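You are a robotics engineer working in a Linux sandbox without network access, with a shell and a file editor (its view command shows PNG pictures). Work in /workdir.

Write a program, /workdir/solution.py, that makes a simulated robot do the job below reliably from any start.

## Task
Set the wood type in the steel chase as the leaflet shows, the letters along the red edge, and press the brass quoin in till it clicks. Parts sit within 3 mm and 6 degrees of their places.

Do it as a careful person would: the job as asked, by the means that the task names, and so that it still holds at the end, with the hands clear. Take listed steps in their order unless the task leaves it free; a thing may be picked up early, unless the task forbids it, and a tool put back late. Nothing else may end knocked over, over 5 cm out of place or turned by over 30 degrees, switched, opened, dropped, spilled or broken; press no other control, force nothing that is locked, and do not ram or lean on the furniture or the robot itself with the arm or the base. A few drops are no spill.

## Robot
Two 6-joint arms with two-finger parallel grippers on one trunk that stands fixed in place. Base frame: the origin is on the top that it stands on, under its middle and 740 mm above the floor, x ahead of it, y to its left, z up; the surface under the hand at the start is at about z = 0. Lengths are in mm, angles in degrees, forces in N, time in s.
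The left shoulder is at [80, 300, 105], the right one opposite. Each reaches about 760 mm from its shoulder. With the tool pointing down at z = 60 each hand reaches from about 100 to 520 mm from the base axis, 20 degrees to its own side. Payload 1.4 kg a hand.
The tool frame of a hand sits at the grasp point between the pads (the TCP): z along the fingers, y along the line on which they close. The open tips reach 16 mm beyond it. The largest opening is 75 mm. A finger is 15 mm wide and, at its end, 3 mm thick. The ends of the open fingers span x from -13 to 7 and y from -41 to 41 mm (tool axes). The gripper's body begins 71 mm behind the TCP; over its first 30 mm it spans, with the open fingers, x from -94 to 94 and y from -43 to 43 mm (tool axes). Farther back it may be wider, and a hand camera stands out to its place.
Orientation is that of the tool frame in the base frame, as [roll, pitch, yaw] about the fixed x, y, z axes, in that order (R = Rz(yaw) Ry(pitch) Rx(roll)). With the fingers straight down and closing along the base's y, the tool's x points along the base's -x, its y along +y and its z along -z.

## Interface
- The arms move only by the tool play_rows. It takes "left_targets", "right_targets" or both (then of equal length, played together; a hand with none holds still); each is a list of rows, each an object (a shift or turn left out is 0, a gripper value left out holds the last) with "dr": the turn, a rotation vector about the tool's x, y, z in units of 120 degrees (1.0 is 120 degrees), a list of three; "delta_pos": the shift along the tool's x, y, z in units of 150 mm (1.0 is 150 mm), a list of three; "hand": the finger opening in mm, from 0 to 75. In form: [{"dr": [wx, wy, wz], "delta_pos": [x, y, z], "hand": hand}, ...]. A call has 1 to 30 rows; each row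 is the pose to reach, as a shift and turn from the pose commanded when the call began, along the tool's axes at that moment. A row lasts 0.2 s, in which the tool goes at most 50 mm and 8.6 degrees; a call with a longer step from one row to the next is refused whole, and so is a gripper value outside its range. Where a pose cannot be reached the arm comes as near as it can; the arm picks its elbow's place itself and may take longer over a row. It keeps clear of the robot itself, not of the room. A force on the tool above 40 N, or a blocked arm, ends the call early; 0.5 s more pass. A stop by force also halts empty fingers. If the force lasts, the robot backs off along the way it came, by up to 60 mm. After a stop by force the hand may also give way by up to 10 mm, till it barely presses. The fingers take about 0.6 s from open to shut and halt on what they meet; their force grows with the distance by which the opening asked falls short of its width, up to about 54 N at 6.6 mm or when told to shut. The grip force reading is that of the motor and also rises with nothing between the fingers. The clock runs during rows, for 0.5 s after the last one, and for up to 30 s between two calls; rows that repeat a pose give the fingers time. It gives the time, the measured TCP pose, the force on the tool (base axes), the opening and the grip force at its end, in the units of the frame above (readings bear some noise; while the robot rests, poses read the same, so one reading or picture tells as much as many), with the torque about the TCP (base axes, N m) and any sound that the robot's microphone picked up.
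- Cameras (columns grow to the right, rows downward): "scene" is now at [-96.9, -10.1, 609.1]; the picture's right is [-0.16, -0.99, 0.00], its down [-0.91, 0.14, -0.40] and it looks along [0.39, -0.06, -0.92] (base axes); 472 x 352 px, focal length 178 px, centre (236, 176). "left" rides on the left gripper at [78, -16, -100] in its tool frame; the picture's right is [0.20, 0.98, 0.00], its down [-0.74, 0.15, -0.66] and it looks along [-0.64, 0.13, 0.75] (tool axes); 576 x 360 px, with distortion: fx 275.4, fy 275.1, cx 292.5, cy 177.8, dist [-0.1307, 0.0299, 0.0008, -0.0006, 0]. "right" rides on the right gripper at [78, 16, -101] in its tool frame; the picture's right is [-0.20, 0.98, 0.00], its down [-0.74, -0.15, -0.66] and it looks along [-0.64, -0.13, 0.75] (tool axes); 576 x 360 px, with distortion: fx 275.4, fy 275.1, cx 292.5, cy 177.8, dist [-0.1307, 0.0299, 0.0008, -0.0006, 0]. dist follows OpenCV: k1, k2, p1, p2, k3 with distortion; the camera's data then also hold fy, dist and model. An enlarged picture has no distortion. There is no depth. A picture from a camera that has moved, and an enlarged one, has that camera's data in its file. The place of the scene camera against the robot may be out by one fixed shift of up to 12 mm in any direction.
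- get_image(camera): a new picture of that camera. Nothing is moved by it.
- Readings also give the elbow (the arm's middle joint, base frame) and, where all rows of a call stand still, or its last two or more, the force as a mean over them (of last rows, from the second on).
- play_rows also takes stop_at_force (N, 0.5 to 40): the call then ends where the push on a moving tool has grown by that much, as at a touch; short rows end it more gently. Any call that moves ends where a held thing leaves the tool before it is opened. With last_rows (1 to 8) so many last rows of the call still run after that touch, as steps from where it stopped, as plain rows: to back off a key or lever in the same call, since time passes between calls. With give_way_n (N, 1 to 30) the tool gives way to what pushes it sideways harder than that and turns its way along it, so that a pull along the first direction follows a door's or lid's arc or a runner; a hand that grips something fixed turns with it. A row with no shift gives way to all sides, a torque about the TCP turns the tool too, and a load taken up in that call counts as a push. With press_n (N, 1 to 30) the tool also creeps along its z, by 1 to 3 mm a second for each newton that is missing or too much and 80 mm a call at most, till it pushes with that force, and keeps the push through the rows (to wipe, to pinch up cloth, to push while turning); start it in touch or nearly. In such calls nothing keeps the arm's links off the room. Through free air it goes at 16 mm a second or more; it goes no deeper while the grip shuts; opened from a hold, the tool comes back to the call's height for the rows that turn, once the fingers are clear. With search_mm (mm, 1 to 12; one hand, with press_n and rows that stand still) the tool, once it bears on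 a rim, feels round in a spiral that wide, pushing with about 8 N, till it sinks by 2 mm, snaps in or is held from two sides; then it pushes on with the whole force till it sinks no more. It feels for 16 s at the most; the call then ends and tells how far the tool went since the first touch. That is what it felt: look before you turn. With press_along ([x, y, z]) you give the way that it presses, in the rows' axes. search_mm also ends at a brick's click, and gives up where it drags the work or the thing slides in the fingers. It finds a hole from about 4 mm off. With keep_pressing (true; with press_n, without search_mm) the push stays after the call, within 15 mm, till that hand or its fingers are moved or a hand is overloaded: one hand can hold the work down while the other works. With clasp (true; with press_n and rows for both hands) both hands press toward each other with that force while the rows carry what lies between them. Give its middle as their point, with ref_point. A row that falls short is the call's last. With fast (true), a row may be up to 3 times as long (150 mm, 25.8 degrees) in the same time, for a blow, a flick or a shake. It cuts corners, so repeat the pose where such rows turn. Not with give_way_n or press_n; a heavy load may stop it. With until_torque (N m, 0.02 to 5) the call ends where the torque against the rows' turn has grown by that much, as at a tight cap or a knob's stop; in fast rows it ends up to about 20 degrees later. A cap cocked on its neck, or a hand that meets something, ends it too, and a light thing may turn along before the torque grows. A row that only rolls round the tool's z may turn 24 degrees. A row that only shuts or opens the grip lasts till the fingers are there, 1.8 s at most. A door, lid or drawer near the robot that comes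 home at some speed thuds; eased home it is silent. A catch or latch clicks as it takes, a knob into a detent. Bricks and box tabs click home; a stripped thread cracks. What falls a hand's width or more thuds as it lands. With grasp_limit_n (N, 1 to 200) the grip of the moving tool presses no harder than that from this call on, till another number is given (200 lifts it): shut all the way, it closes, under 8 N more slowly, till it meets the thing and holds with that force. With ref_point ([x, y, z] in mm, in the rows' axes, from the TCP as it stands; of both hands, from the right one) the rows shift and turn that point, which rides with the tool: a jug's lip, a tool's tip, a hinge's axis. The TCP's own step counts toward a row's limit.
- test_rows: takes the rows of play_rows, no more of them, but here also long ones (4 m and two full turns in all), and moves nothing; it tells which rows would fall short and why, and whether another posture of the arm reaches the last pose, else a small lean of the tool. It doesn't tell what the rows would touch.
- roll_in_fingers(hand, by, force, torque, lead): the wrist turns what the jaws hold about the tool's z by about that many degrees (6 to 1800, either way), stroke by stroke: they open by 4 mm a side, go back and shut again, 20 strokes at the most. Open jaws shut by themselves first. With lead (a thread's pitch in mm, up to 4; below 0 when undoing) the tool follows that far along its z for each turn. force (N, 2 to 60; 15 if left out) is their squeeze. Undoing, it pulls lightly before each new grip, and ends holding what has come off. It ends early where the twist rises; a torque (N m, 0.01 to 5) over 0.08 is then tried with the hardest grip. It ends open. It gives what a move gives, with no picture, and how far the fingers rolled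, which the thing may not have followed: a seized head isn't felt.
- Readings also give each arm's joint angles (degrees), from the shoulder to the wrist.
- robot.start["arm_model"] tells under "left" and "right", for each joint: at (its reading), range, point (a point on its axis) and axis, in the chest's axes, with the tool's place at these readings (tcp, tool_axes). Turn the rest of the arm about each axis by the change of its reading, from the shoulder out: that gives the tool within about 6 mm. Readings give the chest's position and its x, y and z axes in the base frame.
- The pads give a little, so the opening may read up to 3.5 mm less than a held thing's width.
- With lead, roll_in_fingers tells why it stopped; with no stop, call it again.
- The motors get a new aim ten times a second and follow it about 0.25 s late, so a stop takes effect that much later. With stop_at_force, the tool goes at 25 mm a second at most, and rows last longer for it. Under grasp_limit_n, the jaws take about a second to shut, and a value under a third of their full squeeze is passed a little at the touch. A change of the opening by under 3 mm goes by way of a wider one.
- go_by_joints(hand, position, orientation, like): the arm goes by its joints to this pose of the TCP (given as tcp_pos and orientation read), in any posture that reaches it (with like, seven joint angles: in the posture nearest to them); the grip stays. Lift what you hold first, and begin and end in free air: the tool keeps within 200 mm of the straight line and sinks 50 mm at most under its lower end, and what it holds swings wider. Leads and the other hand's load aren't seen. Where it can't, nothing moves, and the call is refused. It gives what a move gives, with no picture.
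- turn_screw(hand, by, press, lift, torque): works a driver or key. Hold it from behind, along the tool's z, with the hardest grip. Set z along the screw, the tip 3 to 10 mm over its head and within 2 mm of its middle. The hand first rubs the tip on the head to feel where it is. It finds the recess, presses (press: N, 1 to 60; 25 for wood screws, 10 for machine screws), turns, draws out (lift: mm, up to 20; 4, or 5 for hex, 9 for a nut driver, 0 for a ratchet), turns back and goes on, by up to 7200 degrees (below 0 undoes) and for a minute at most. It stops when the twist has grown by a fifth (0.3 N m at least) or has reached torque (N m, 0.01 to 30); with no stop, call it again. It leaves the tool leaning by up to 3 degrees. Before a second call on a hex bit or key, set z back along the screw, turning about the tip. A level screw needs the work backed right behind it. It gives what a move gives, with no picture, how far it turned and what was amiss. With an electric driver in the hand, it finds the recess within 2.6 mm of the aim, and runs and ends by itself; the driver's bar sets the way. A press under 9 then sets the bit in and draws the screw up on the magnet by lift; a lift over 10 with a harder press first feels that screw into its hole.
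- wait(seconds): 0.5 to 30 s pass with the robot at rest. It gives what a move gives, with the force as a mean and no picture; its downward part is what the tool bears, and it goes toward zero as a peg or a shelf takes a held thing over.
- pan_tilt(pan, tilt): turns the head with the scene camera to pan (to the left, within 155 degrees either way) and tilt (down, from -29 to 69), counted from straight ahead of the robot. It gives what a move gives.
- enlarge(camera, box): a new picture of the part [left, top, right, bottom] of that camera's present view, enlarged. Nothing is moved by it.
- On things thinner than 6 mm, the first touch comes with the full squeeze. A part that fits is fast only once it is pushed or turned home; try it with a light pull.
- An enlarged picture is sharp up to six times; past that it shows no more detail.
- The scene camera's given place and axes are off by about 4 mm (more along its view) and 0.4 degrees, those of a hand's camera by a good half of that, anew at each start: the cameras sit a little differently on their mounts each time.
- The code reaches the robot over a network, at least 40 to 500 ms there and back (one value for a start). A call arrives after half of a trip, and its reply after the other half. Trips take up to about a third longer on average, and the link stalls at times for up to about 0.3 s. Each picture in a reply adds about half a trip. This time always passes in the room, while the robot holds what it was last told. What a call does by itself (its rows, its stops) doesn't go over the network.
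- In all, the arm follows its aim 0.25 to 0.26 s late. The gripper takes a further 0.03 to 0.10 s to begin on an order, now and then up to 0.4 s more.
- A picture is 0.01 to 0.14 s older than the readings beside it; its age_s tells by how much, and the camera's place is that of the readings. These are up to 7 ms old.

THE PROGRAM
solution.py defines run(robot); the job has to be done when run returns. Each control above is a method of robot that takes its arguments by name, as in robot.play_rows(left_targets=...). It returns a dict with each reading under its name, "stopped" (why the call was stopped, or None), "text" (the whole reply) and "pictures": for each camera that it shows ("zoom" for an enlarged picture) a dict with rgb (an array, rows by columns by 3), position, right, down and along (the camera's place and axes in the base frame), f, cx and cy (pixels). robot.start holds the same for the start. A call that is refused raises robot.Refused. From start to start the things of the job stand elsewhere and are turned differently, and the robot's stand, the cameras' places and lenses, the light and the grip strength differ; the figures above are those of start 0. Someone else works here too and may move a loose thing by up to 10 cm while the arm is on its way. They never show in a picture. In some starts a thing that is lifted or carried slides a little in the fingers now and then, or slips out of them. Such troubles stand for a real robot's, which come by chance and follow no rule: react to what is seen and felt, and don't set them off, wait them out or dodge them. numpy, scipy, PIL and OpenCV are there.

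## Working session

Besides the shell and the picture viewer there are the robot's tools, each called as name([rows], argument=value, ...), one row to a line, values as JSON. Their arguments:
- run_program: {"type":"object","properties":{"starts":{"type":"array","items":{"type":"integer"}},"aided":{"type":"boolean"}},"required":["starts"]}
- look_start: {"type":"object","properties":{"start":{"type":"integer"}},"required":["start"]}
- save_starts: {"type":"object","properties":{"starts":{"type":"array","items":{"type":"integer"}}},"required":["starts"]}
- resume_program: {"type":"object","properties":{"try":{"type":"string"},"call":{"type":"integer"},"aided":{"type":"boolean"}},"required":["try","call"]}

Start 0 reads:
time_s: 0.0
left_tcp_pos: [397.3, 295.7, 120.9]
left_orientation: [-179.6, -0.3, -179.9]
left_ft_force: [0.8, -0.1, -0.4]
left_moment: [0.01, 0.0, -0.01]
left_opening: 75.0
left_gripper_force: 0.1
left_joint angles: [0.4, 24.8, 0.0, 75.3, 80.2, 89.6, 0.5]
left_elbow: [189.6, 298.0, 343.7]
right_tcp_pos: [396.8, -295.0, 124.3]
right_orientation: [179.5, -0.9, 180.0]
right_ft_force: [0.4, 0.6, 0.0]
right_moment: [0.01, 0.0, 0.01]
right_opening: 75.0
right_gripper_force: 0.0
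right_joint angles: [0.5, 25.4, 0.0, 73.7, 81.8, 89.5, 0.5]
right_elbow: [194.0, -300.7, 344.1]
chest position: [0.0, 0.0, 105.0]
chest axes: [[1.0, 0.0, 0.0], [0.0, 1.0, 0.0], [0.0, 0.0, 1.0]]
head pan, tilt: [-9.1, 66.6]
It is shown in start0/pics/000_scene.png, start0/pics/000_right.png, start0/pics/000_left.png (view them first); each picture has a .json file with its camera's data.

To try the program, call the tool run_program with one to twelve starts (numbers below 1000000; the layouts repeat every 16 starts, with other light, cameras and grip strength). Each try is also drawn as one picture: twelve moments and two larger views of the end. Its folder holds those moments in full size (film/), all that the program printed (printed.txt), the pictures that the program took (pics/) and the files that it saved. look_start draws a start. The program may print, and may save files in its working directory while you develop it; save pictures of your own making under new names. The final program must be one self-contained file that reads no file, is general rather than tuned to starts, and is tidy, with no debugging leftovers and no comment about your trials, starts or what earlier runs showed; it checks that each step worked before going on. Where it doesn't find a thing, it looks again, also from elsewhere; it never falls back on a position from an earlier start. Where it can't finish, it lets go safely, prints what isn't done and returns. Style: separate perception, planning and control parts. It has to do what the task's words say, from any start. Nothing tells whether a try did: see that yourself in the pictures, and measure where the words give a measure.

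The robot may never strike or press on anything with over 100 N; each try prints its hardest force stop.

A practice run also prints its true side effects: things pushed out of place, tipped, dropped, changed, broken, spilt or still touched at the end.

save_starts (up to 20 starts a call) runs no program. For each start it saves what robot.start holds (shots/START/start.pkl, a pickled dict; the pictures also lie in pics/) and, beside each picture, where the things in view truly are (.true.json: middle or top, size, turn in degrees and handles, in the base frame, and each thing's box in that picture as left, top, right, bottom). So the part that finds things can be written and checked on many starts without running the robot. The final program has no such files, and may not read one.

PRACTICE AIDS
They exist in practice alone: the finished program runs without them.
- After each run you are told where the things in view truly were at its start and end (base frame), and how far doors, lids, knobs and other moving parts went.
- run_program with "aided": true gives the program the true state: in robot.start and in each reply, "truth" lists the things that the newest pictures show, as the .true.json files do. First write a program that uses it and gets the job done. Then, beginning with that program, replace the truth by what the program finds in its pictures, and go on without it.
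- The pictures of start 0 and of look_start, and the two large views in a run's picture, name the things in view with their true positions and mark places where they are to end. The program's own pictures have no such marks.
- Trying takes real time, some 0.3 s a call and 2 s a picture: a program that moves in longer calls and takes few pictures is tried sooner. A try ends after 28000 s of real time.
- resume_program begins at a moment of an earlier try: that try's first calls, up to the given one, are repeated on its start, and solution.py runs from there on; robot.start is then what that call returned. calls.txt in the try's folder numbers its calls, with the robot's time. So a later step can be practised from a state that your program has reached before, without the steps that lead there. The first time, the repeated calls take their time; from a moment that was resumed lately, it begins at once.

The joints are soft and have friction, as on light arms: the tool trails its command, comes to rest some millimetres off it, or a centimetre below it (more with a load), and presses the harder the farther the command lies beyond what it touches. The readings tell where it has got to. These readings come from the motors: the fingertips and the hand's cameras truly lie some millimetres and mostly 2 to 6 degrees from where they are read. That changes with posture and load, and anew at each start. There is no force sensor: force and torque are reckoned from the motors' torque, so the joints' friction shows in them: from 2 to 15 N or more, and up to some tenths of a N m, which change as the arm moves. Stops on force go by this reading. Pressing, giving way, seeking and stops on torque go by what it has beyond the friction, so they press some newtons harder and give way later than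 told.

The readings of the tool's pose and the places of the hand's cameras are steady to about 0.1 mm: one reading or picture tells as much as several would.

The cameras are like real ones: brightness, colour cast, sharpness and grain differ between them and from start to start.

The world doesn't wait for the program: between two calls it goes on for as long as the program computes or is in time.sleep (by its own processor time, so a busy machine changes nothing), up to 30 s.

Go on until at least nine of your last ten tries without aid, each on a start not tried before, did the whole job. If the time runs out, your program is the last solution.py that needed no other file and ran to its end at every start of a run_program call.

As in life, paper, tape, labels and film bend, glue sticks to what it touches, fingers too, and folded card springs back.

```bash
cd /workdir; ls -laR . | head -50; cat start0/pics/*.json; nproc; free -g; python3 -c "import cv2, scipy, numpy; print(cv2.__version__, scipy.__version__, numpy.__version__)"
```

```text
.:
total 16
drwxr-xr-x  4 agent agent 4096 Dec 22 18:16 .
drwxr-xr-x 22 root  root  4096 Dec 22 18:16 ..
drwxr-xr-x  2 agent agent 4096 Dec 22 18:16 pics
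drwxr-xr-x  3 agent agent 4096 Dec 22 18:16 start0

./pics:
total 8
drwxr-xr-x 2 agent agent 4096 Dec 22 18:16 .
drwxr-xr-x 4 agent agent 4096 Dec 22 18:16 ..

./start0:
total 12
drwxr-xr-x 3 agent agent 4096 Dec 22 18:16 .
drwxr-xr-x 4 agent agent 4096 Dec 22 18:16 ..
drwxr-xr-x 2 agent agent 4096 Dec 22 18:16 pics

./start0/pics:
total 764
drwxr-xr-x 2 agent agent   4096 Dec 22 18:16 .
drwxr-xr-x 3 agent agent   4096 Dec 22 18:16 ..
-rw-r--r-- 1 agent agent    274 Jan  1  1970 000_left.json
-rw-r--r-- 1 agent agent 248296 Jan  1  1970 000_left.png
-rw-r--r-- 1 agent agent    275 Jan  1  1970 000_right.json
-rw-r--r-- 1 agent agent 265235 Jan  1  1970 000_right.png
-rw-r--r-- 1 agent agent    196 Jan  1  1970 000_scene.json
-rw-r--r-- 1 agent agent 242754 Jan  1  1970 000_scene.png
{"position": [319.3, 280.4, 221.8], "right": [-0.2017, 0.9795, -0.0062], "down": [0.7417, 0.1569, 0.6521], "along": [0.6397, 0.127, -0.7581], "f": 275.4, "cx": 292.5, "cy": 177.8, "fy": 275.1, "dist": [-0.1307, 0.0299, 0.0008, -0.0006, 0], "model": "radial", "age_s": 0.028}{"position": [319.5, -279.2, 226.2], "right": [0.2047, 0.9788, 0.0038], "down": [0.7488, -0.159, 0.6434], "along": [0.6304, -0.1289, -0.7654], "f": 275.4, "cx": 292.5, "cy": 177.8, "fy": 275.1, "dist": [-0.1307, 0.0299, 0.0008, -0.0006, 0], "model": "radial", "age_s": 0.049}{"position": [-96.9, -10.1, 609.1], "right": [-0.1578, -0.9875, 0.0], "down": [-0.9065, 0.1448, -0.3967], "along": [0.3917, -0.0626, -0.9179], "f": 177.5, "cx": 236.0, "cy": 176.0, "age_s": 0.036}2
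               total        used        free      shared  buff/cache   available
Mem:               3           0           3           0           0           3
Swap:              0           0           0
4.12.0 1.16.1 2.3.5
```

View /workdir/start0/pics/000_scene.png

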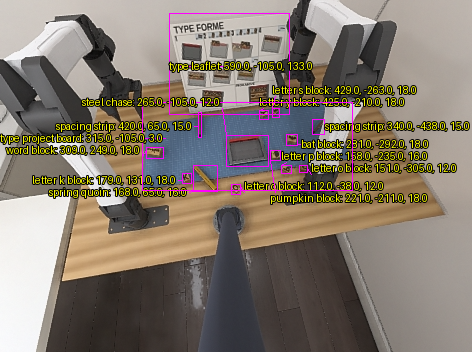

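View /workdir/start0/pics/000_right.png

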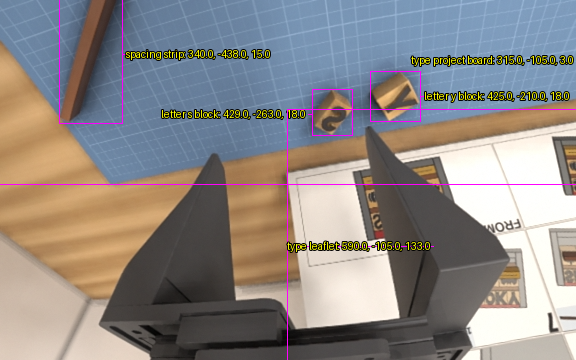

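View /workdir/start0/pics/000_left.png

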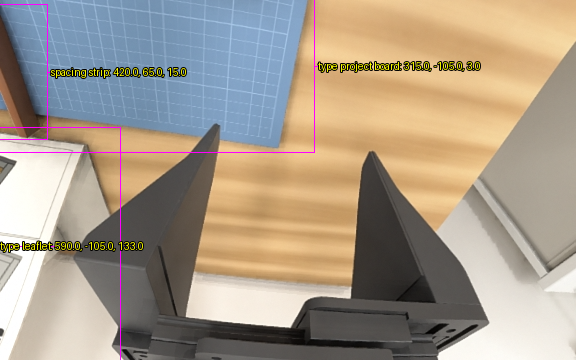

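save_starts(starts=[0,1,2,3,4,5,6,7,8,9,10,11,12,13,14,15])

```text
shots/0: start.pkl, pics/000_scene.true.json, pics/000_right.true.json, pics/000_left.true.json
shots/1: start.pkl, pics/000_scene.true.json, pics/000_right.true.json, pics/000_left.true.json
shots/2: start.pkl, pics/000_scene.true.json, pics/000_right.true.json, pics/000_left.true.json
shots/3: start.pkl, pics/000_scene.true.json, pics/000_right.true.json, pics/000_left.true.json
shots/4: start.pkl, pics/000_scene.true.json, pics/000_right.true.json, pics/000_left.true.json
shots/5: start.pkl, pics/000_scene.true.json, pics/000_right.true.json, pics/000_left.true.json
shots/6: start.pkl, pics/000_scene.true.json, pics/000_right.true.json, pics/000_left.true.json
shots/7: start.pkl, pics/000_scene.true.json, pics/000_right.true.json, pics/000_left.true.json
shots/8: start.pkl, pics/000_scene.true.json, pics/000_right.true.json, pics/000_left.true.json
shots/9: start.pkl, pics/000_scene.true.json, pics/000_right.true.json, pics/000_left.true.json
shots/10: start.pkl, pics/000_scene.true.json, pics/000_right.true.json, pics/000_left.true.json
shots/11: start.pkl, pics/000_scene.true.json, pics/000_right.true.json, pics/000_left.true.json
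shots/12: start.pkl, pics/000_scene.true.json, pics/000_right.true.json, pics/000_left.true.json
shots/13: start.pkl, pics/000_scene.true.json, pics/000_right.true.json, pics/000_left.true.json
shots/14: start.pkl, pics/000_scene.true.json, pics/000_right.true.json, pics/000_left.true.json
shots/15: start.pkl, pics/000_scene.true.json, pics/000_right.true.json, pics/000_left.true.json
```

look_start(start=1)

```text
time_s: 0.0
left_tcp_pos: [397.0, 295.5, 115.6]
left_orientation: [-179.6, -0.3, -180.0]
left_ft_force: [-1.1, -0.5, 0.3]
left_moment: [-0.02, 0.0, 0.0]
left_opening: 75.0
left_gripper_force: 0.0
left_joint angles: [0.5, 24.7, 0.0, 76.7, 79.0, 89.6, 0.5]
left_elbow: [188.2, 298.9, 343.3]
right_tcp_pos: [398.4, -295.6, 123.5]
right_orientation: [179.6, -0.7, 180.0]
right_ft_force: [0.2, 0.3, -0.4]
right_moment: [0.0, -0.01, 0.0]
right_opening: 75.1
right_gripper_force: 0.1
right_joint angles: [0.5, 25.5, 0.0, 73.7, 81.4, 89.6, 0.5]
right_elbow: [195.3, -299.7, 341.3]
chest position: [-0.1, 0.1, 105.0]
chest axes: [[1.0, 0.0, 0.0], [0.0, 1.0, 0.0], [0.0, 0.0, 1.0]]
head pan, tilt: [-26.7, 64.3]
pictures: runs/002_start1/pics/000_scene.png, runs/002_start1/pics/000_right.png, runs/002_start1/pics/000_left.png
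```

```bash
cd /workdir; ls shots/0 shots/0/pics; cat shots/0/pics/000_scene.true.json; python3 -c "
import pickle
d=pickle.load(open('shots/0/start.pkl','rb'))
for k,v in d.items():
    if k=='pictures':
        for c,p in v.items(): print(c,{a:(b if a!='rgb' else b.shape) for a,b in p.items()})
    else: print(k,':',v)
"
```

```text
shots/0:
pics
start.pkl

shots/0/pics:
000_left.json
000_left.png
000_left.true.json
000_right.json
000_right.png
000_right.true.json
000_scene.json
000_scene.png
000_scene.true.json
{"time_s": 0.0, "things": [{"name": "letter y block", "centre": [425.0, -210.0, 18.0], "size": [23.0, 28.0, 23.0], "yaw": 26.0, "tilt": 0, "foot_top_z": [6.0, 29.0], "box": [259, 110, 268, 119]}, {"name": "letter k block", "centre": [179.0, 131.0, 18.0], "size": [22.0, 28.0, 23.0], "yaw": 104.0, "tilt": 0, "foot_top_z": [6.0, 29.0], "box": [182, 173, 191, 183]}, {"name": "letter o block", "centre": [151.0, -305.0, 12.0], "size": [20.0, 28.0, 23.0], "yaw": 167.0, "tilt": 0, "foot_top_z": [0.0, 23.0], "box": [299, 165, 307, 172]}, {"name": "letter o block", "centre": [112.0, -38.0, 12.0], "size": [20.0, 28.0, 23.0], "yaw": -54.0, "tilt": 0, "foot_top_z": [0.0, 23.0], "box": [231, 184, 240, 194]}, {"name": "letter p block", "centre": [158.0, -235.0, 16.0], "size": [18.0, 28.0, 23.0], "yaw": 141.0, "tilt": 19, "foot_top_z": [0.0, 32.0], "box": [281, 165, 291, 173]}, {"name": "letter s block", "centre": [429.0, -263.0, 18.0], "size": [17.0, 28.0, 23.0], "yaw": -133.0, "tilt": 0, "foot_top_z": [6.0, 29.0], "box": [272, 108, 279, 117]}, {"name": "bat block", "centre": [281.0, -292.0, 18.0], "size": [36.0, 30.0, 23.0], "yaw": -113.0, "tilt": 0, "foot_top_z": [6.0, 29.0], "box": [286, 134, 297, 145]}, {"name": "word block", "centre": [309.0, 249.0, 18.0], "size": [53.0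, 30.0, 23.0], "yaw": 72.0, "tilt": 0, "foot_top_z": [6.0, 29.0], "box": [146, 147, 163, 158]}, {"name": "pumpkin block", "centre": [221.0, -211.0, 18.0], "size": [31.0, 30.0, 23.0], "yaw": -4.0, "tilt": 0, "foot_top_z": [6.0, 29.0], "box": [270, 150, 280, 160]}, {"name": "spacing strip", "centre": [420.0, 65.0, 15.0], "size": [120.0, 8.0, 18.0], "yaw": 176.0, "tilt": 0, "foot_top_z": [6.0, 24.0], "box": [198, 112, 201, 137]}, {"name": "spacing strip", "centre": [340.0, -438.0, 15.0], "size": [120.0, 8.0, 18.0], "yaw": 130.0, "tilt": 0, "foot_top_z": [6.0, 24.0], "box": [312, 119, 324, 134]}, {"name": "spring quoin", "centre": [168.0, 65.0, 16.0], "size": [120.0, 14.0, 20.0], "yaw": 33.0, "tilt": 0, "foot_top_z": [6.0, 26.0], "box": [193, 165, 217, 191]}, {"name": "type project board", "centre": [315.0, -105.0, 3.0], "size": [800.0, 300.0, 6.0], "yaw": -90.0, "tilt": 0, "foot_top_z": [0.0, 6.0], "box": [142, 102, 352, 190]}, {"name": "steel chase", "centre": [265.0, -105.0, 12.0], "size": [147.0, 115.0, 12.0], "yaw": -90.0, "tilt": 0, "foot_top_z": [6.0, 18.0], "box": [226, 135, 268, 166]}, {"name": "type leaflet", "centre": [590.0, -105.0, 133.0], "size": [420.0, 193.0, 265.0], "yaw": -90.0, "tilt": 0, "foot_top_z": [0.0, 265.0], "box": [169, 13, 289, 114]}]}stopped : None
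text : time_s: 0.0
left_tcp_pos: [397.3, 295.7, 120.9]
left_orientation: [-179.6, -0.3, -179.9]
left_ft_force: [0.8, -0.1, -0.4]
left_moment: [0.01, 0.0, -0.01]
left_opening: 75.0
left_gripper_force: 0.1
left_joint angles: [0.4, 24.8, 0.0, 75.3, 80.2, 89.6, 0.5]
left_elbow: [189.6, 298.0, 343.7]
right_tcp_pos: [396.8, -295.0, 124.3]
right_orientation: [179.5, -0.9, 180.0]
right_ft_force: [0.4, 0.6, 0.0]
right_moment: [0.01, 0.0, 0.01]
right_opening: 75.0
right_gripper_force: 0.0
right_joint angles: [0.5, 25.4, 0.0, 73.7, 81.8, 89.5, 0.5]
right_elbow: [194.0, -300.7, 344.1]
chest position: [0.0, 0.0, 105.0]
chest axes: [[1.0, 0.0, 0.0], [0.0, 1.0, 0.0], [0.0, 0.0, 1.0]]
head pan, tilt: [-9.1, 66.6]
time_s : 0.0
left_tcp_pos : [397.3, 295.7, 120.9]
left_orientation : [-179.6, -0.3, -179.9]
left_ft_force : [0.8, -0.1, -0.4]
left_moment : [0.01, 0.0, -0.01]
left_opening : 75.0
left_gripper_force : 0.1
left_joint angles : [0.4, 24.8, 0.0, 75.3, 80.2, 89.6, 0.5]
left_elbow : [189.6, 298.0, 343.7]
right_tcp_pos : [396.8, -295.0, 124.3]
right_orientation : [179.5, -0.9, 180.0]
right_ft_force : [0.4, 0.6, 0.0]
right_moment : [0.01, 0.0, 0.01]
right_opening : 75.0
right_gripper_force : 0.0
right_joint angles : [0.5, 25.4, 0.0, 73.7, 81.8, 89.5, 0.5]
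right_elbow : [194.0, -300.7, 344.1]
chest position : [0.0, 0.0, 105.0]
chest axes : [[1.0, 0.0, 0.0], [0.0, 1.0, 0.0], [0.0, 0.0, 1.0]]
head pan, tilt : [-9.1, 66.6]
scene {'position': array([-96.9, -10.1, 609.1]), 'right': array([-0.1578, -0.9875,  0.    ]), 'down': array([-0.9065,  0.1448, -0.3967]), 'along': array([ 0.3917, -0.0626, -0.9179]), 'f': 177.5, 'cx': 236.0, 'cy': 176.0, 'age_s': 0.036, 'rgb': (352, 472, 3)}
right {'position': array([ 319.5, -279.2,  226.2]), 'right': array([0.2047, 0.9788, 0.0038]), 'down': array([ 0.7488, -0.159 ,  0.6434]), 'along': array([ 0.6304, -0.1289, -0.7654]), 'f': 275.4, 'cx': 292.5, 'cy': 177.8, 'fy': 275.1, 'dist': array([-0.1307,  0.0299,  0.0008, -0.0006,  0.    ]), 'model': 'radial', 'age_s': 0.049, 'rgb': (360, 576, 3)}
left {'position': array([319.3, 280.4, 221.8]), 'right': array([-0.2017,  0.9795, -0.0062]), 'down': array([0.7417, 0.1569, 0.6521]), 'along': array([ 0.6397,  0.127 , -0.7581]), 'f': 275.4, 'cx': 292.5, 'cy': 177.8, 'fy': 275.1, 'dist': array([-0.1307,  0.0299,  0.0008, -0.0006,  0.    ]), 'model': 'radial', 'age_s': 0.028, 'rgb': (360, 576, 3)}
arm_model : {'left': {'at': [0.45, 24.8, 0.0, 75.25, 80.21, 89.61, 0.51], 'range': [[-148.0, 173.0], [-88.0, 118.0], [0.0, 0.0], [2.0, 175.0], [-88.0, 88.0], [2.0, 178.0], [-118.0, 118.0]], 'point': [[60.0, 300.0, -40.9], [80.0, 299.8, 0.0], [80.0, 299.8, 0.0], [190.7, 298.9, 239.7], [442.4, 297.0, 256.0], [481.6, 296.7, 181.8], [441.9, 296.8, 146.7]], 'axis': [[0.0, 0.0, -1.0], [0.0078, 1.0, 0.0], [0.0, 0.0, 0.0], [0.0078, 1.0, 0.0], [0.0078, 1.0, 0.0], [1.0, -0.0078, -0.0046], [0.0047, 0.0068, 1.0]], 'slides': [False, False, False, False, False, False, False], 'tcp': [397.3, 295.8, 15.9], 'tool_axes': [[-1.0, -0.0011, 0.0047], [-0.0011, 1.0, -0.0068], [-0.0047, -0.0068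, -1.0]]}, 'right': {'at': [0.54, 25.42, 0.0, 73.72, 81.8, 89.53, 0.5], 'range': [[-148.0, 173.0], [-88.0, 118.0], [0.0, 0.0], [2.0, 175.0], [-88.0, 88.0], [2.0, 178.0], [-118.0, 118.0]], 'point': [[60.0, -300.0, -40.9], [80.0, -299.8, 0.0], [80.0, -299.8, 0.0], [193.3, -298.7, 238.5], [444.7, -296.3, 258.8], [483.0, -296.0, 184.2], [442.9, -296.1, 149.5]], 'axis': [[0.0, 0.0, 1.0], [-0.0094, 1.0, 0.0], [0.0, 0.0, 0.0], [-0.0094, 1.0, 0.0], [-0.0094, 1.0, 0.0], [-0.9998, -0.0094, 0.0164], [-0.0165, 0.0081, -0.9998]], 'slides': [False, False, False, False, False, False, False], 'tcp': [396.8, -295.1, 19.3], 'tool_axes': [[-0.9999, -0.0007, 0.0165], [-0.0005, 1.0, 0.0081], [-0.0165, 0.0081, -0.9998]]}}
```

View /workdir/runs/002_start1/pics/000_scene.png

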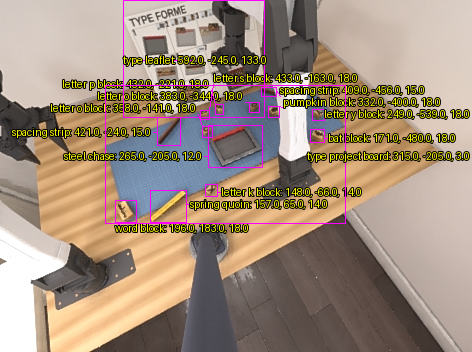

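```bash
cd /workdir; cat > dev_montage.py <<'E'
import pickle,cv2,numpy as np,json
ims=[]
for s in range(16):
    d=pickle.load(open(f'shots/{s}/start.pkl','rb'))
    im=d['pictures']['scene']['rgb'][:,:,::-1].copy()
    cv2.putText(im,str(s),(5,340),0,1,(0,0,255),2)
    ims.append(im)
    t=json.load(open(f'shots/{s}/pics/000_scene.true.json'))
    print('==',s,d['head pan, tilt'],d['pictures']['scene']['position'],d['pictures']['scene']['f'],d['pictures']['scene']['rgb'].shape, d['pictures']['left']['f'],d['chest position'],d['left_tcp_pos'],d['right_tcp_pos'])
    for x in t['things']: print('   ',x['name'],x['centre'],x['size'],x['yaw'],x['tilt'])
M=np.vstack([np.hstack(ims[i*4:i*4+4]) for i in range(4)])
cv2.imwrite('pics/m_scene.png',M)
E
python3 dev_montage.py
cat > solution.py <<'E'
import numpy as np, cv2
def run(robot):
    print(dir(robot))
    r=robot.enlarge(camera='scene',box=[165,8,295,108])
    print(r['text']); print({k:(v if k!='rgb' else v.shape) for k,v in r['pictures']['zoom'].items()})
    for b in ([168,25,235,75],[225,25,292,75],[168,55,235,105],[225,55,292,105],[210,120,290,180],[140,100,250,200],[240,100,350,200]):
        r=robot.enlarge(camera='scene',box=b)
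        print({k:(v if k!='rgb' else v.shape) for k,v in r['pictures']['zoom'].items()})
    r=robot.enlarge(camera='right',box=[290,50,440,150])
    print(r['text']);print({k:(v if k!='rgb' else v.shape) for k,v in r['pictures']['zoom'].items()})
    r=robot.enlarge(camera='right',box=[280,130,576,360])
    r=robot.pan_tilt(pan=-9,tilt=40)
    print(r['text'], r['pictures'].keys())
E
```

```text
== 0 [-9.1, 66.6] [-96.9 -10.1 609.1] 177.5 (352, 472, 3) 275.4 [0.0, 0.0, 105.0] [397.3, 295.7, 120.9] [396.8, -295.0, 124.3]
    letter y block [425.0, -210.0, 18.0] [23.0, 28.0, 23.0] 26.0 0
    letter k block [179.0, 131.0, 18.0] [22.0, 28.0, 23.0] 104.0 0
    letter o block [151.0, -305.0, 12.0] [20.0, 28.0, 23.0] 167.0 0
    letter o block [112.0, -38.0, 12.0] [20.0, 28.0, 23.0] -54.0 0
    letter p block [158.0, -235.0, 16.0] [18.0, 28.0, 23.0] 141.0 19
    letter s block [429.0, -263.0, 18.0] [17.0, 28.0, 23.0] -133.0 0
    bat block [281.0, -292.0, 18.0] [36.0, 30.0, 23.0] -113.0 0
    word block [309.0, 249.0, 18.0] [53.0, 30.0, 23.0] 72.0 0
    pumpkin block [221.0, -211.0, 18.0] [31.0, 30.0, 23.0] -4.0 0
    spacing strip [420.0, 65.0, 15.0] [120.0, 8.0, 18.0] 176.0 0
    spacing strip [340.0, -438.0, 15.0] [120.0, 8.0, 18.0] 130.0 0
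    spring quoin [168.0, 65.0, 16.0] [120.0, 14.0, 20.0] 33.0 0
    type project board [315.0, -105.0, 3.0] [800.0, 300.0, 6.0] -90.0 0
    steel chase [265.0, -105.0, 12.0] [147.0, 115.0, 12.0] -90.0 0
    type leaflet [590.0, -105.0, 133.0] [420.0, 193.0, 265.0] -90.0 0
== 1 [-26.7, 64.3] [-100.   -30.2  611.8] 204.8 (352, 472, 3) 275.4 [-0.1, 0.1, 105.0] [397.0, 295.5, 115.6] [398.4, -295.6, 123.5]
    letter y block [249.0, -539.0, 18.0] [23.0, 28.0, 23.0] 99.0 0
    letter k block [148.0, -66.0, 14.0] [22.0, 28.0, 23.0] -154.0 18
    letter o block [383.0, -344.0, 18.0] [20.0, 28.0, 23.0] 9.0 0
    letter o block [358.0, -141.0, 18.0] [20.0, 28.0, 23.0] -159.0 0
    letter p block [432.0, -221.0, 18.0] [18.0, 28.0, 23.0] -84.0 0
    letter s block [433.0, -163.0, 18.0] [17.0, 28.0, 23.0] -175.0 0
    bat block [171.0, -480.0, 18.0] [36.0, 30.0, 23.0] -148.0 0
    word block [196.0, 183.0, 18.0] [53.0, 30.0, 23.0] -168.0 0
    pumpkin block [332.0, -400.0, 18.0] [31.0, 30.0, 23.0] -91.0 0
    spacing strip [421.0, -24.0, 15.0] [120.0, 8.0, 18.0] -54.0 0
    spacing strip [409.0, -456.0, 15.0] [120.0, 8.0, 18.0] 43.0 0
    spring quoin [157.0, 65.0, 14.0] [120.0, 14.0, 20.0] -73.0 12
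    type project board [315.0, -205.0, 3.0] [800.0, 300.0, 6.0] -90.0 0
    type leaflet [592.0, -245.0, 133.0] [420.0, 193.0, 265.0] -90.0 0
    steel chase [265.0, -205.0, 12.0] [147.0, 115.0, 12.0] -90.0 0
== 2 [0.0, 60.4] [-8.730e+01  1.000e-01  6.165e+02] 207.7 (352, 472, 3) 275.4 [0.2, -0.1, 105.0] [396.1, 295.7, 122.8] [396.5, -296.0, 126.3]
    letter y block [266.0, -288.0, 18.0] [23.0, 28.0, 23.0] 27.0 0
    letter k block [262.0, 213.0, 18.0] [22.0, 28.0, 23.0] -52.0 0
    letter o block [158.0, -101.0, 16.0] [20.0, 28.0, 23.0] -49.0 19
    letter o block [182.0, 231.0, 18.0] [20.0, 28.0, 23.0] -104.0 0
    letter p block [365.0, 112.0, 18.0] [18.0, 28.0, 23.0] -170.0 0
    letter s block [107.0, -129.0, 12.0] [17.0, 28.0, 23.0] -63.0 0
    bat block [112.0, 33.0, 12.0] [36.0, 30.0, 23.0] 25.0 0
    word block [451.0, -17.0, 18.0] [53.0, 30.0, 23.0] 82.0 0
    pumpkin block [444.0, -93.0, 18.0] [31.0, 30.0, 23.0] 172.0 0
    spacing strip [383.0, 208.0, 15.0] [120.0, 8.0, 18.0] 136.0 0
    spacing strip [136.0, -207.0, 13.0] [120.0, 8.0, 18.0] 27.0 4
    spring quoin [301.0, 353.0, 16.0] [120.0, 14.0, 20.0] -174.0 0
    type project board [315.0, -5.0, 3.0] [800.0, 300.0, 6.0] -90.0 0
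    steel chase [265.0, -5.0, 12.0] [147.0, 115.0, 12.0] -90.0 0
    type leaflet [590.0, -5.0, 133.0] [420.0, 193.0, 265.0] -90.0 0
== 3 [6.3, 60.1] [-87.3   8.  617. ] 239.2 (352, 472, 3) 275.4 [-0.0, 0.0, 105.2] [397.3, 295.6, 125.8] [396.8, -295.6, 125.3]
    letter y block [292.0, -177.0, 18.0] [23.0, 28.0, 23.0] -9.0 0
    letter k block [211.0, 257.0, 18.0] [22.0, 28.0, 23.0] 167.0 0
    letter o block [382.0, -312.0, 18.0] [20.0, 28.0, 23.0] -150.0 0
    letter o block [367.0, 46.0, 18.0] [20.0, 28.0, 23.0] 156.0 0
    letter p block [296.0, 404.0, 15.0] [18.0, 28.0, 23.0] 152.0 16
    letter s block [386.0, -193.0, 18.0] [17.0, 28.0, 23.0] -127.0 0
    bat block [442.0, -229.0, 18.0] [36.0, 30.0, 23.0] -83.0 0
    word block [252.0, 172.0, 18.0] [53.0, 30.0, 23.0] 63.0 0
    pumpkin block [147.0, -1.0, 15.0] [31.0, 30.0, 23.0] -41.0 9
    spacing strip [403.0, 197.0, 15.0] [120.0, 8.0, 18.0] 2.0 0
    spacing strip [142.0, -193.0, 12.0] [120.0, 8.0, 18.0] -67.0 7
    spring quoin [234.0, 330.0, 16.0] [120.0, 14.0, 20.0] 16.0 0
    type project board [315.0, -5.0, 3.0] [800.0, 300.0, 6.0] -90.0 0
    steel chase [265.0, -5.0, 12.0] [147.0, 115.0, 12.0] -90.0 0
    type leaflet [582.0, 1.0, 133.0] [420.0, 193.0, 265.0] -89.0 0
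== 4 [18.3, 61.7] [-92.7  22.2 614.9] 220.6 (352, 472, 3) 275.4 [-0.0, 0.0, 105.0] [398.3, 295.4, 121.0] [397.0, -296.1, 123.9]
    letter y block [169.0, 238.0, 18.0] [23.0, 28.0, 23.0] 28.0 0
    letter k block [451.0, -35.0, 18.0] [22.0, 28.0, 23.0] 105.0 0
    letter o block [152.0, 106.0, 15.0] [20.0, 28.0, 23.0] 80.0 16
    letter p block [348.0, 303.0, 18.0] [18.0, 28.0, 23.0] -113.0 0
    letter s block [432.0, 96.0, 18.0] [17.0, 28.0, 23.0] 1.0 0
    bat block [318.0, -166.0, 18.0] [36.0, 30.0, 23.0] -4.0 0
    word block [419.0, 330.0, 18.0] [53.0, 30.0, 23.0] -133.0 0
    pumpkin block [171.0, -229.0, 18.0] [31.0, 30.0, 23.0] 14.0 0
    spacing strip [308.0, 493.0, 15.0] [120.0, 8.0, 18.0] -110.0 0
    spacing strip [366.0, 113.0, 15.0] [120.0, 8.0, 18.0] -114.0 0
    spring quoin [364.0, 452.0, 16.0] [120.0, 14.0, 20.0] 94.0 0
    type project board [315.0, 95.0, 3.0] [800.0, 300.0, 6.0] -90.0 0
    steel chase [265.0, 95.0, 12.0] [147.0, 115.0, 12.0] -90.0 0
    type leaflet [590.0, 86.0, 133.0] [420.0, 193.0, 265.0] -92.0 0
== 5 [-1.5, 60.2] [-87.1  -1.8 616.8] 210.2 (352, 472, 3) 275.4 [-0.1, -0.1, 104.8] [394.8, 295.9, 128.4] [395.9, -295.7, 129.9]
    letter y block [112.0, -131.0, 12.0] [23.0, 28.0, 23.0] -46.0 0
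    letter k block [237.0, 217.0, 18.0] [22.0, 28.0, 23.0] 174.0 0
    letter o block [166.0, -131.0, 18.0] [20.0, 28.0, 23.0] 21.0 0
    letter o block [444.0, 172.0, 18.0] [20.0, 28.0, 23.0] -73.0 0
    letter p block [151.0, 146.0, 15.0] [18.0, 28.0, 23.0] -82.0 15
    letter s block [367.0, -291.0, 18.0] [17.0, 28.0, 23.0] 7.0 0
    bat block [291.0, -149.0, 18.0] [36.0, 30.0, 23.0] -143.0 0
    word block [430.0, 98.0, 18.0] [53.0, 30.0, 23.0] 133.0 0
    pumpkin block [197.0, -351.0, 18.0] [31.0, 30.0, 23.0] -144.0 0
    spacing strip [324.0, 345.0, 15.0] [120.0, 8.0, 18.0] -121.0 0
    spacing strip [408.0, 20.0, 15.0] [120.0, 8.0, 18.0] -29.0 0
    spring quoin [280.0, 99.0, 16.0] [120.0, 14.0, 20.0] -172.0 0
    type project board [315.0, -5.0, 3.0] [800.0, 300.0, 6.0] -90.0 0
    steel chase [265.0, -5.0, 12.0] [147.0, 115.0, 12.0] -90.0 0
    type leaflet [582.0, 1.0, 133.0] [420.0, 193.0, 265.0] -90.0 0
== 6 [-5.1, 62.3] [-90.2  -6.3 614.2] 180.0 (352, 472, 3) 275.4 [0.1, 0.1, 104.9] [397.6, 295.7, 120.0] [398.3, -295.6, 123.5]
    letter k block [188.0, 2.0, 18.0] [22.0, 28.0, 23.0] 90.0 0
    letter o block [449.0, -88.0, 18.0] [20.0, 28.0, 23.0] -151.0 0
    letter p block [398.0, -215.0, 18.0] [18.0, 28.0, 23.0] 9.0 0
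    letter s block [317.0, -423.0, 18.0] [17.0, 28.0, 23.0] -96.0 0
    bat block [402.0, -375.0, 18.0] [36.0, 30.0, 23.0] 41.0 0
    word block [307.0, 306.0, 16.0] [53.0, 30.0, 23.0] 44.0 9
    pumpkin block [157.0, -297.0, 16.0] [31.0, 30.0, 23.0] -146.0 14
    spacing strip [190.0, 154.0, 15.0] [120.0, 8.0, 18.0] 179.0 0
    spacing strip [376.0, -276.0, 15.0] [120.0, 8.0, 18.0] -172.0 0
    spring quoin [183.0, 234.0, 16.0] [120.0, 14.0, 20.0] -15.0 0
    type project board [315.0, -105.0, 3.0] [800.0, 300.0, 6.0] -90.0 0
    steel chase [265.0, -105.0, 12.0] [147.0, 115.0, 12.0] -90.0 0
    type leaflet [588.0, -92.0, 133.0] [420.0, 193.0, 265.0] -88.0 0
== 7 [24.1, 58.4] [-91.1  30.8 619.2] 183.7 (352, 472, 3) 275.4 [-0.1, -0.1, 105.1] [396.6, 296.0, 127.0] [396.7, -295.8, 124.5]
    letter y block [169.0, 110.0, 18.0] [23.0, 28.0, 23.0] 66.0 0
    letter k block [385.0, 124.0, 18.0] [22.0, 28.0, 23.0] 120.0 0
    letter o block [402.0, 338.0, 18.0] [20.0, 28.0, 23.0] 105.0 0
    letter o block [327.0, 536.0, 18.0] [20.0, 28.0, 23.0] -43.0 0
    letter s block [68.0, -162.0, 12.0] [17.0, 28.0, 23.0] -99.0 0
    bat block [436.0, 63.0, 18.0] [36.0, 30.0, 23.0] 137.0 0
    word block [343.0, 361.0, 18.0] [53.0, 30.0, 23.0] -64.0 0
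    pumpkin block [214.0, 92.0, 18.0] [31.0, 30.0, 23.0] -90.0 0
    spacing strip [444.0, 445.0, 15.0] [120.0, 8.0, 18.0] -115.0 0
    spacing strip [226.0, -169.0, 15.0] [120.0, 8.0, 18.0] 31.0 0
    spring quoin [379.0, 229.0, 16.0] [120.0, 14.0, 20.0] 122.0 0
    type project board [315.0, 195.0, 3.0] [800.0, 300.0, 6.0] -90.0 0
    type leaflet [591.0, 261.0, 133.0] [420.0, 193.0, 265.0] -90.0 0
    steel chase [265.0, 195.0, 12.0] [147.0, 115.0, 12.0] -90.0 0
== 8 [26.5, 57.2] [-91.1  34.4 620.8] 201.7 (352, 472, 3) 275.4 [-0.0, 0.0, 105.1] [396.7, 296.0, 127.4] [396.6, -295.8, 124.4]
    letter y block [283.0, 72.0, 18.0] [23.0, 28.0, 23.0] -97.0 0
    letter k block [191.0, 547.0, 18.0] [22.0, 28.0, 23.0] -105.0 0
    letter o block [440.0, 0.0, 18.0] [20.0, 28.0, 23.0] 151.0 0
    letter o block [177.0, 219.0, 18.0] [20.0, 28.0, 23.0] 81.0 0
    letter p block [377.0, 445.0, 18.0] [18.0, 28.0, 23.0] -169.0 0
    bat block [146.0, 43.0, 15.0] [36.0, 30.0, 23.0] 171.0 11
    word block [373.0, 506.0, 18.0] [53.0, 30.0, 23.0] 85.0 0
    pumpkin block [454.0, 56.0, 18.0] [31.0, 30.0, 23.0] -145.0 0
    spacing strip [441.0, 424.0, 15.0] [120.0, 8.0, 18.0] -103.0 0
    spacing strip [295.0, -136.0, 15.0] [120.0, 8.0, 18.0] -19.0 0
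    spring quoin [373.0, 242.0, 16.0] [120.0, 14.0, 20.0] -76.0 0
    type project board [315.0, 195.0, 3.0] [800.0, 300.0, 6.0] -90.0 0
    type leaflet [592.0, 271.0, 133.0] [420.0, 193.0, 265.0] -91.0 0
    steel chase [265.0, 195.0, 12.0] [147.0, 115.0, 12.0] -90.0 0
== 9 [-1.1, 61.8] [-89.2  -1.4 614.8] 227.5 (352, 472, 3) 275.4 [0.0, 0.0, 105.2] [398.3, 295.4, 131.5] [394.1, -295.8, 128.2]
    letter k block [386.0, 108.0, 18.0] [22.0, 28.0, 23.0] 18.0 0
    letter o block [228.0, -309.0, 18.0] [20.0, 28.0, 23.0] -12.0 0
    letter o block [232.0, 210.0, 18.0] [20.0, 28.0, 23.0] 151.0 0
    letter p block [321.0, 319.0, 18.0] [18.0, 28.0, 23.0] -96.0 0
    letter s block [143.0, -231.0, 9.0] [17.0, 28.0, 23.0] -142.0 90
    bat block [393.0, -335.0, 18.0] [36.0, 30.0, 23.0] -171.0 0
    word block [217.0, 355.0, 16.0] [53.0, 30.0, 23.0] 34.0 10
    pumpkin block [416.0, -163.0, 18.0] [31.0, 30.0, 23.0] 106.0 0
    spacing strip [314.0, 208.0, 15.0] [120.0, 8.0, 18.0] -36.0 0
    spacing strip [269.0, -216.0, 15.0] [120.0, 8.0, 18.0] -154.0 0
    spring quoin [134.0, 203.0, 14.0] [120.0, 14.0, 20.0] -3.0 4
    type project board [315.0, -55.0, 3.0] [800.0, 300.0, 6.0] -90.0 0
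    steel chase [265.0, -55.0, 12.0] [147.0, 115.0, 12.0] -90.0 0
    type leaflet [590.0, -54.0, 133.0] [420.0, 193.0, 265.0] -92.0 0
== 10 [-14.7, 56.9] [-85.2 -19.6 621.2] 182.6 (352, 472, 3) 275.4 [0.1, 0.0, 105.0] [396.9, 295.4, 127.6] [395.9, -295.3, 124.7]
    letter y block [239.0, -510.0, 18.0] [23.0, 28.0, 23.0] 130.0 0
    letter k block [95.0, -14.0, 12.0] [22.0, 28.0, 23.0] 25.0 0
    letter o block [328.0, -541.0, 18.0] [20.0, 28.0, 23.0] 13.0 0
    letter o block [172.0, 95.0, 18.0] [20.0, 28.0, 23.0] -121.0 0
    letter p block [276.0, 72.0, 18.0] [18.0, 28.0, 23.0] -106.0 0
    letter s block [446.0, -419.0, 18.0] [17.0, 28.0, 23.0] -170.0 0
    bat block [241.0, -578.0, 18.0] [36.0, 30.0, 23.0] -38.0 0
    word block [430.0, -128.0, 18.0] [53.0, 30.0, 23.0] -104.0 0
    spacing strip [428.0, 73.0, 15.0] [120.0, 8.0, 18.0] 134.0 0
    spacing strip [405.0, -226.0, 15.0] [120.0, 8.0, 18.0] 179.0 0
    spring quoin [296.0, 150.0, 16.0] [120.0, 14.0, 20.0] 167.0 0
    type project board [315.0, -205.0, 3.0] [800.0, 300.0, 6.0] -90.0 0
    steel chase [265.0, -205.0, 12.0] [147.0, 115.0, 12.0] -90.0 0
    type leaflet [590.0, -216.0, 133.0] [420.0, 193.0, 265.0] -92.0 0
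== 11 [-5.3, 60.4] [-87.6  -6.7 616.6] 232.4 (352, 472, 3) 275.4 [-0.0, -0.0, 104.9] [396.7, 295.8, 127.4] [394.0, -295.8, 126.1]
    letter y block [436.0, -162.0, 18.0] [23.0, 28.0, 23.0] -166.0 0
    letter k block [178.0, 23.0, 18.0] [22.0, 28.0, 23.0] -37.0 0
    letter o block [450.0, -58.0, 18.0] [20.0, 28.0, 23.0] 107.0 0
    letter o block [169.0, -167.0, 18.0] [20.0, 28.0, 23.0] 145.0 0
    letter p block [386.0, 128.0, 18.0] [18.0, 28.0, 23.0] 155.0 0
    bat block [95.0, -157.0, 12.0] [36.0, 30.0, 23.0] 150.0 0
    word block [324.0, 62.0, 18.0] [53.0, 30.0, 23.0] 102.0 0
    pumpkin block [312.0, -461.0, 18.0] [31.0, 30.0, 23.0] 173.0 0
    spacing strip [336.0, 237.0, 15.0] [120.0, 8.0, 18.0] 76.0 0
    spacing strip [357.0, -259.0, 15.0] [120.0, 8.0, 18.0] -5.0 0
    spring quoin [169.0, 243.0, 16.0] [120.0, 14.0, 20.0] -142.0 0
    type project board [315.0, -105.0, 3.0] [800.0, 300.0, 6.0] -90.0 0
    steel chase [265.0, -105.0, 12.0] [147.0, 115.0, 12.0] -90.0 0
    type leaflet [592.0, -116.0, 133.0] [420.0, 193.0, 265.0] -90.0 0
== 12 [-13.3, 55.1] [-82.5 -18.3 623.6] 238.7 (352, 472, 3) 275.4 [0.2, 0.1, 105.0] [396.1, 295.3, 121.6] [397.1, -295.8, 124.4]
    letter y block [168.0, -460.0, 18.0] [23.0, 28.0, 23.0] -31.0 0
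    letter k block [454.0, -112.0, 18.0] [22.0, 28.0, 23.0] 20.0 0
    letter o block [445.0, 24.0, 18.0] [20.0, 28.0, 23.0] 118.0 0
    letter o block [319.0, 83.0, 18.0] [20.0, 28.0, 23.0] 143.0 0
    letter p block [267.0, 133.0, 18.0] [18.0, 28.0, 23.0] -137.0 0
    letter s block [302.0, 17.0, 18.0] [17.0, 28.0, 23.0] -146.0 0
    bat block [118.0, -126.0, 12.0] [36.0, 30.0, 23.0] 119.0 0
    word block [178.0, 124.0, 18.0] [53.0, 30.0, 23.0] -62.0 0
    pumpkin block [405.0, -156.0, 18.0] [31.0, 30.0, 23.0] 31.0 0
    spacing strip [236.0, 283.0, 15.0] [120.0, 8.0, 18.0] 153.0 0
    spacing strip [297.0, -405.0, 15.0] [120.0, 8.0, 18.0] -127.0 0
    spring quoin [387.0, 106.0, 16.0] [120.0, 14.0, 20.0] 83.0 0
    type project board [315.0, -105.0, 3.0] [800.0, 300.0, 6.0] -90.0 0
    steel chase [265.0, -105.0, 12.0] [147.0, 115.0, 12.0] -90.0 0
    type leaflet [596.0, -95.0, 133.0] [420.0, 193.0, 265.0] -90.0 0
== 13 [0.4, 63.2] [-9.110e+01  5.000e-01  6.132e+02] 232.0 (352, 472, 3) 275.4 [0.2, 0.1, 104.9] [396.4, 295.9, 130.0] [396.7, -295.6, 125.6]
    letter y block [125.0, 36.0, 12.0] [23.0, 28.0, 23.0] 179.0 0
    letter k block [219.0, 166.0, 18.0] [22.0, 28.0, 23.0] 106.0 0
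    letter o block [210.0, -276.0, 18.0] [20.0, 28.0, 23.0] -107.0 0
    letter o block [372.0, 230.0, 18.0] [20.0, 28.0, 23.0] 150.0 0
    letter p block [363.0, 44.0, 18.0] [18.0, 28.0, 23.0] 170.0 0
    letter s block [436.0, -154.0, 18.0] [17.0, 28.0, 23.0] -147.0 0
    bat block [434.0, 20.0, 18.0] [36.0, 30.0, 23.0] -110.0 0
    word block [436.0, 90.0, 18.0] [53.0, 30.0, 23.0] 44.0 0
    pumpkin block [39.0, -136.0, 12.0] [31.0, 30.0, 23.0] -156.0 0
    spacing strip [31.0, 152.0, 9.0] [120.0, 8.0, 18.0] 94.0 0
    spacing strip [313.0, -311.0, 15.0] [120.0, 8.0, 18.0] -48.0 0
    spring quoin [284.0, 277.0, 16.0] [120.0, 14.0, 20.0] 100.0 0
    type project board [315.0, -5.0, 3.0] [800.0, 300.0, 6.0] -90.0 0
    steel chase [265.0, -5.0, 12.0] [147.0, 115.0, 12.0] -90.0 0
    type leaflet [592.0, 1.0, 133.0] [420.0, 193.0, 265.0] -89.0 0
== 14 [-14.8, 49.2] [-76.6 -22.1 632.1] 198.4 (352, 472, 3) 275.4 [0.1, 0.1, 105.1] [396.7, 295.8, 127.7] [391.7, -295.8, 126.5]
    letter y block [207.0, -341.0, 18.0] [23.0, 28.0, 23.0] 55.0 0
    letter k block [152.0, -207.0, 15.0] [22.0, 28.0, 23.0] -149.0 33
    letter o block [452.0, -186.0, 18.0] [20.0, 28.0, 23.0] -5.0 0
    letter o block [172.0, -10.0, 18.0] [20.0, 28.0, 23.0] -47.0 0
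    letter p block [411.0, -183.0, 18.0] [18.0, 28.0, 23.0] -35.0 0
    letter s block [274.0, -558.0, 18.0] [17.0, 28.0, 23.0] 151.0 0
    bat block [342.0, -517.0, 18.0] [36.0, 30.0, 23.0] 70.0 0
    word block [177.0, 68.0, 18.0] [53.0, 30.0, 23.0] -79.0 0
    pumpkin block [202.0, -547.0, 18.0] [31.0, 30.0, 23.0] 147.0 0
    spacing strip [347.0, 66.0, 15.0] [120.0, 8.0, 18.0] 135.0 0
    spacing strip [370.0, -195.0, 15.0] [120.0, 8.0, 18.0] -93.0 0
    spring quoin [298.0, 217.0, 14.0] [120.0, 14.0, 20.0] -72.0 4
    type project board [315.0, -205.0, 3.0] [800.0, 300.0, 6.0] -90.0 0
    steel chase [265.0, -205.0, 12.0] [147.0, 115.0, 12.0] -90.0 0
    type leaflet [587.0, -209.0, 133.0] [420.0, 193.0, 265.0] -89.0 0
== 15 [3.8, 60.6] [-87.7   4.9 616.3] 222.5 (352, 472, 3) 275.4 [-0.2, -0.1, 104.9] [397.4, 295.4, 121.9] [398.1, -295.8, 124.4]
    letter y block [293.0, -303.0, 18.0] [23.0, 28.0, 23.0] 64.0 0
    letter k block [160.0, 166.0, 17.0] [22.0, 28.0, 23.0] -41.0 22
    letter o block [267.0, 106.0, 18.0] [20.0, 28.0, 23.0] 4.0 0
    letter o block [422.0, 91.0, 18.0] [20.0, 28.0, 23.0] 81.0 0
    letter p block [256.0, 380.0, 18.0] [18.0, 28.0, 23.0] 132.0 0
    letter s block [419.0, 33.0, 18.0] [17.0, 28.0, 23.0] -45.0 0
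    bat block [131.0, 12.0, 12.0] [36.0, 30.0, 23.0] -128.0 0
    word block [169.0, 285.0, 18.0] [53.0, 30.0, 23.0] 174.0 0
    pumpkin block [125.0, -143.0, 12.0] [31.0, 30.0, 23.0] -144.0 0
    spacing strip [329.0, 267.0, 15.0] [120.0, 8.0, 18.0] 98.0 0
    spacing strip [256.0, -167.0, 15.0] [120.0, 8.0, 18.0] 71.0 0
    spring quoin [400.0, 228.0, 16.0] [120.0, 14.0, 20.0] -87.0 0
    type project board [315.0, -5.0, 3.0] [800.0, 300.0, 6.0] -90.0 0
    type leaflet [592.0, 20.0, 133.0] [420.0, 193.0, 265.0] -89.0 0
    steel chase [265.0, -5.0, 12.0] [147.0, 115.0, 12.0] -90.0 0
```

run_program(starts=[0])

```text
start 0: the program ran to its end; ended at 6 s after 11 calls; force stops 0; side effects: none; picture: runs/003_start0/film.png
truly, at the start (base frame, mm): letter y block middle [425.0, -210.0, 18.0], turned 26.0 degrees; letter k block middle [179.0, 131.0, 18.0], turned 104.0 degrees; letter o block middle [151.0, -305.0, 12.0], turned 167.0 degrees; letter o block middle [112.0, -38.0, 12.0], turned -54.0 degrees; letter p block middle [158.0, -235.0, 16.0], turned 141.0 degrees; letter s block middle [429.0, -263.0, 18.0], turned -133.0 degrees; bat block middle [281.0, -292.0, 18.0], turned -113.0 degrees; word block middle [309.0, 249.0, 18.0], turned 72.0 degrees; pumpkin block middle [221.0, -211.0, 18.0], turned -4.0 degrees; spacing strip middle [420.0, 65.0, 15.0], turned 176.0 degrees; spacing strip middle [340.0, -438.0, 15.0], turned 130.0 degrees; spring quoin middle [168.0, 65.0, 16.0], turned 33.0 degrees; type project board middle [315.0, -105.0, 3.0], turned -90.0 degrees; steel chase middle [265.0, -105.0, 12.0], turned -90.0 degrees; type leaflet middle [590.0, -105.0, 133.0], turned -90.0 degrees
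truly, at the end (base frame, mm): letter y block middle [425.0, -210.0, 18.0], turned 26.0 degrees; letter k block middle [179.0, 131.0, 18.0], turned 104.0 degrees; letter o block middle [151.0, -305.0, 12.0], turned 167.0 degrees; letter o block middle [112.0, -38.0, 12.0], turned -54.0 degrees; letter p block middle [158.0, -235.0, 16.0], turned 141.0 degrees; letter s block middle [429.0, -263.0, 18.0], turned -133.0 degrees; bat block middle [281.0, -292.0, 18.0], turned -113.0 degrees; word block middle [309.0, 249.0, 18.0], turned 72.0 degrees; pumpkin block middle [221.0, -211.0, 18.0], turned -4.0 degrees; spacing strip middle [420.0, 65.0, 15.0], turned 176.0 degrees; spacing strip middle [340.0, -438.0, 15.0], turned 130.0 degrees; spring quoin middle [168.0, 65.0, 16.0], turned 33.0 degrees; type project board middle [315.0, -105.0, 3.0], turned -90.0 degrees; steel chase middle [265.0, -105.0, 12.0], turned -90.0 degrees; type leaflet middle [590.0, -105.0, 133.0], turned -90.0 degrees
1]), 'right': array([-0.1578, -0.9875,  0.    ]), 'down': array([-0.9065,  0.1448, -0.3967]), 'along': array([ 0.3917, -0.0626, -0.9179]), 'f': 1249.4, 'cx': 77.6, 'cy': 1063.0, 'age_s': 0.037, 'rgb': (352, 472, 3)}
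{'position': array([-96.9, -10.1, 609.1]), 'right': array([-0.1578, -0.9875,  0.    ]), 'down': array([-0.9065,  0.1448, -0.3967]), 'along': array([ 0.3917, -0.0626, -0.9179]), 'f': 1249.4, 'cx': 478.9, 'cy': 851.8, 'age_s': 0.052, 'rgb': (352, 472, 3)}
{'position': array([-96.9, -10.1, 609.1]), 'right': array([-0.1578, -0.9875,  0.    ]), 'down': array([-0.9065,  0.1448, -0.3967]), 'along': array([ 0.3917, -0.0626, -0.9179]), 'f': 1249.4, 'cx': 77.6, 'cy': 851.8, 'age_s': 0.024, 'rgb': (352, 472, 3)}
{'position': array([-96.9, -10.1, 609.1]), 'right': array([-0.1578, -0.9875,  0.    ]), 'down': array([-0.9065,  0.1448, -0.3967]), 'along': array([ 0.3917, -0.0626, -0.9179]), 'f': 1041.1, 'cx': 153.9, 'cy': 328.5, 'age_s': 0.033, 'rgb': (352, 472, 3)}
{'position': array([-96.9, -10.1, 609.1]), 'right': array([-0.1578, -0.9875,  0.    ]), 'down': array([-0.9065,  0.1448, -0.3967]), 'along': array([ 0.3917, -0.0626, -0.9179]), 'f': 624.7, 'cx': 380.3, 'cy': 267.5, 'age_s': 0.032, 'rgb': (352, 472, 3)}
{'position': array([-96.9, -10.1, 609.1]), 'right': array([-0.1578, -0.9875,  0.    ]), 'down': array([-0.9065,  0.1448, -0.3967]), 'along': array([ 0.3917, -0.0626, -0.9179]), 'f': 624.7, 'cx': 28.3, 'cy': 267.5, 'age_s': 0.041, 'rgb': (352, 472, 3)}
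3.28 times; it has an f, cx and cy of its own
{'position': array([ 319.5, -279. ,  226.2]), 'right': array([0.2041, 0.9789, 0.0041]), 'down': array([ 0.7488, -0.1587,  0.6435]), 'along': array([ 0.6307, -0.1283, -0.7654]), 'f': 902.1, 'cx': 32.9, 'cy': 449.7, 'age_s': 0.03, 'rgb': (358, 576, 3)}
time_s: 5.7
left_tcp_pos: [397.4, 295.5, 120.9]
left_orientation: [-179.6, -0.3, -180.0]
left_ft_force: [0.0, -0.1, -0.2]
left_moment: [-0.01, -0.03, 0.01]
left_opening: 75.0
left_gripper_force: 0.0
left_joint angles: [0.5, 24.8, 0.0, 75.3, 80.2, 89.6, 0.5]
left_elbow: [189.6, 298.0, 343.7]
right_tcp_pos: [396.8, -294.7, 124.3]
right_orientation: [179.5, -0.9, -179.9]
right_ft_force: [-0.9, 0.6, -0.1]
right_moment: [-0.04, 0.02, 0.02]
right_opening: 75.0
right_gripper_force: 0.1
right_joint angles: [0.6, 25.4, 0.0, 73.7, 81.8, 89.5, 0.5]
right_elbow: [194.0, -300.7, 344.1]
chest position: [0.0, 0.0, 105.0]
chest axes: [[1.0, 0.0, 0.0], [0.0, 1.0, 0.0], [0.0, 0.0, 1.0]]
head pan, tilt: [-9.1, 40.1] dict_keys([])
```

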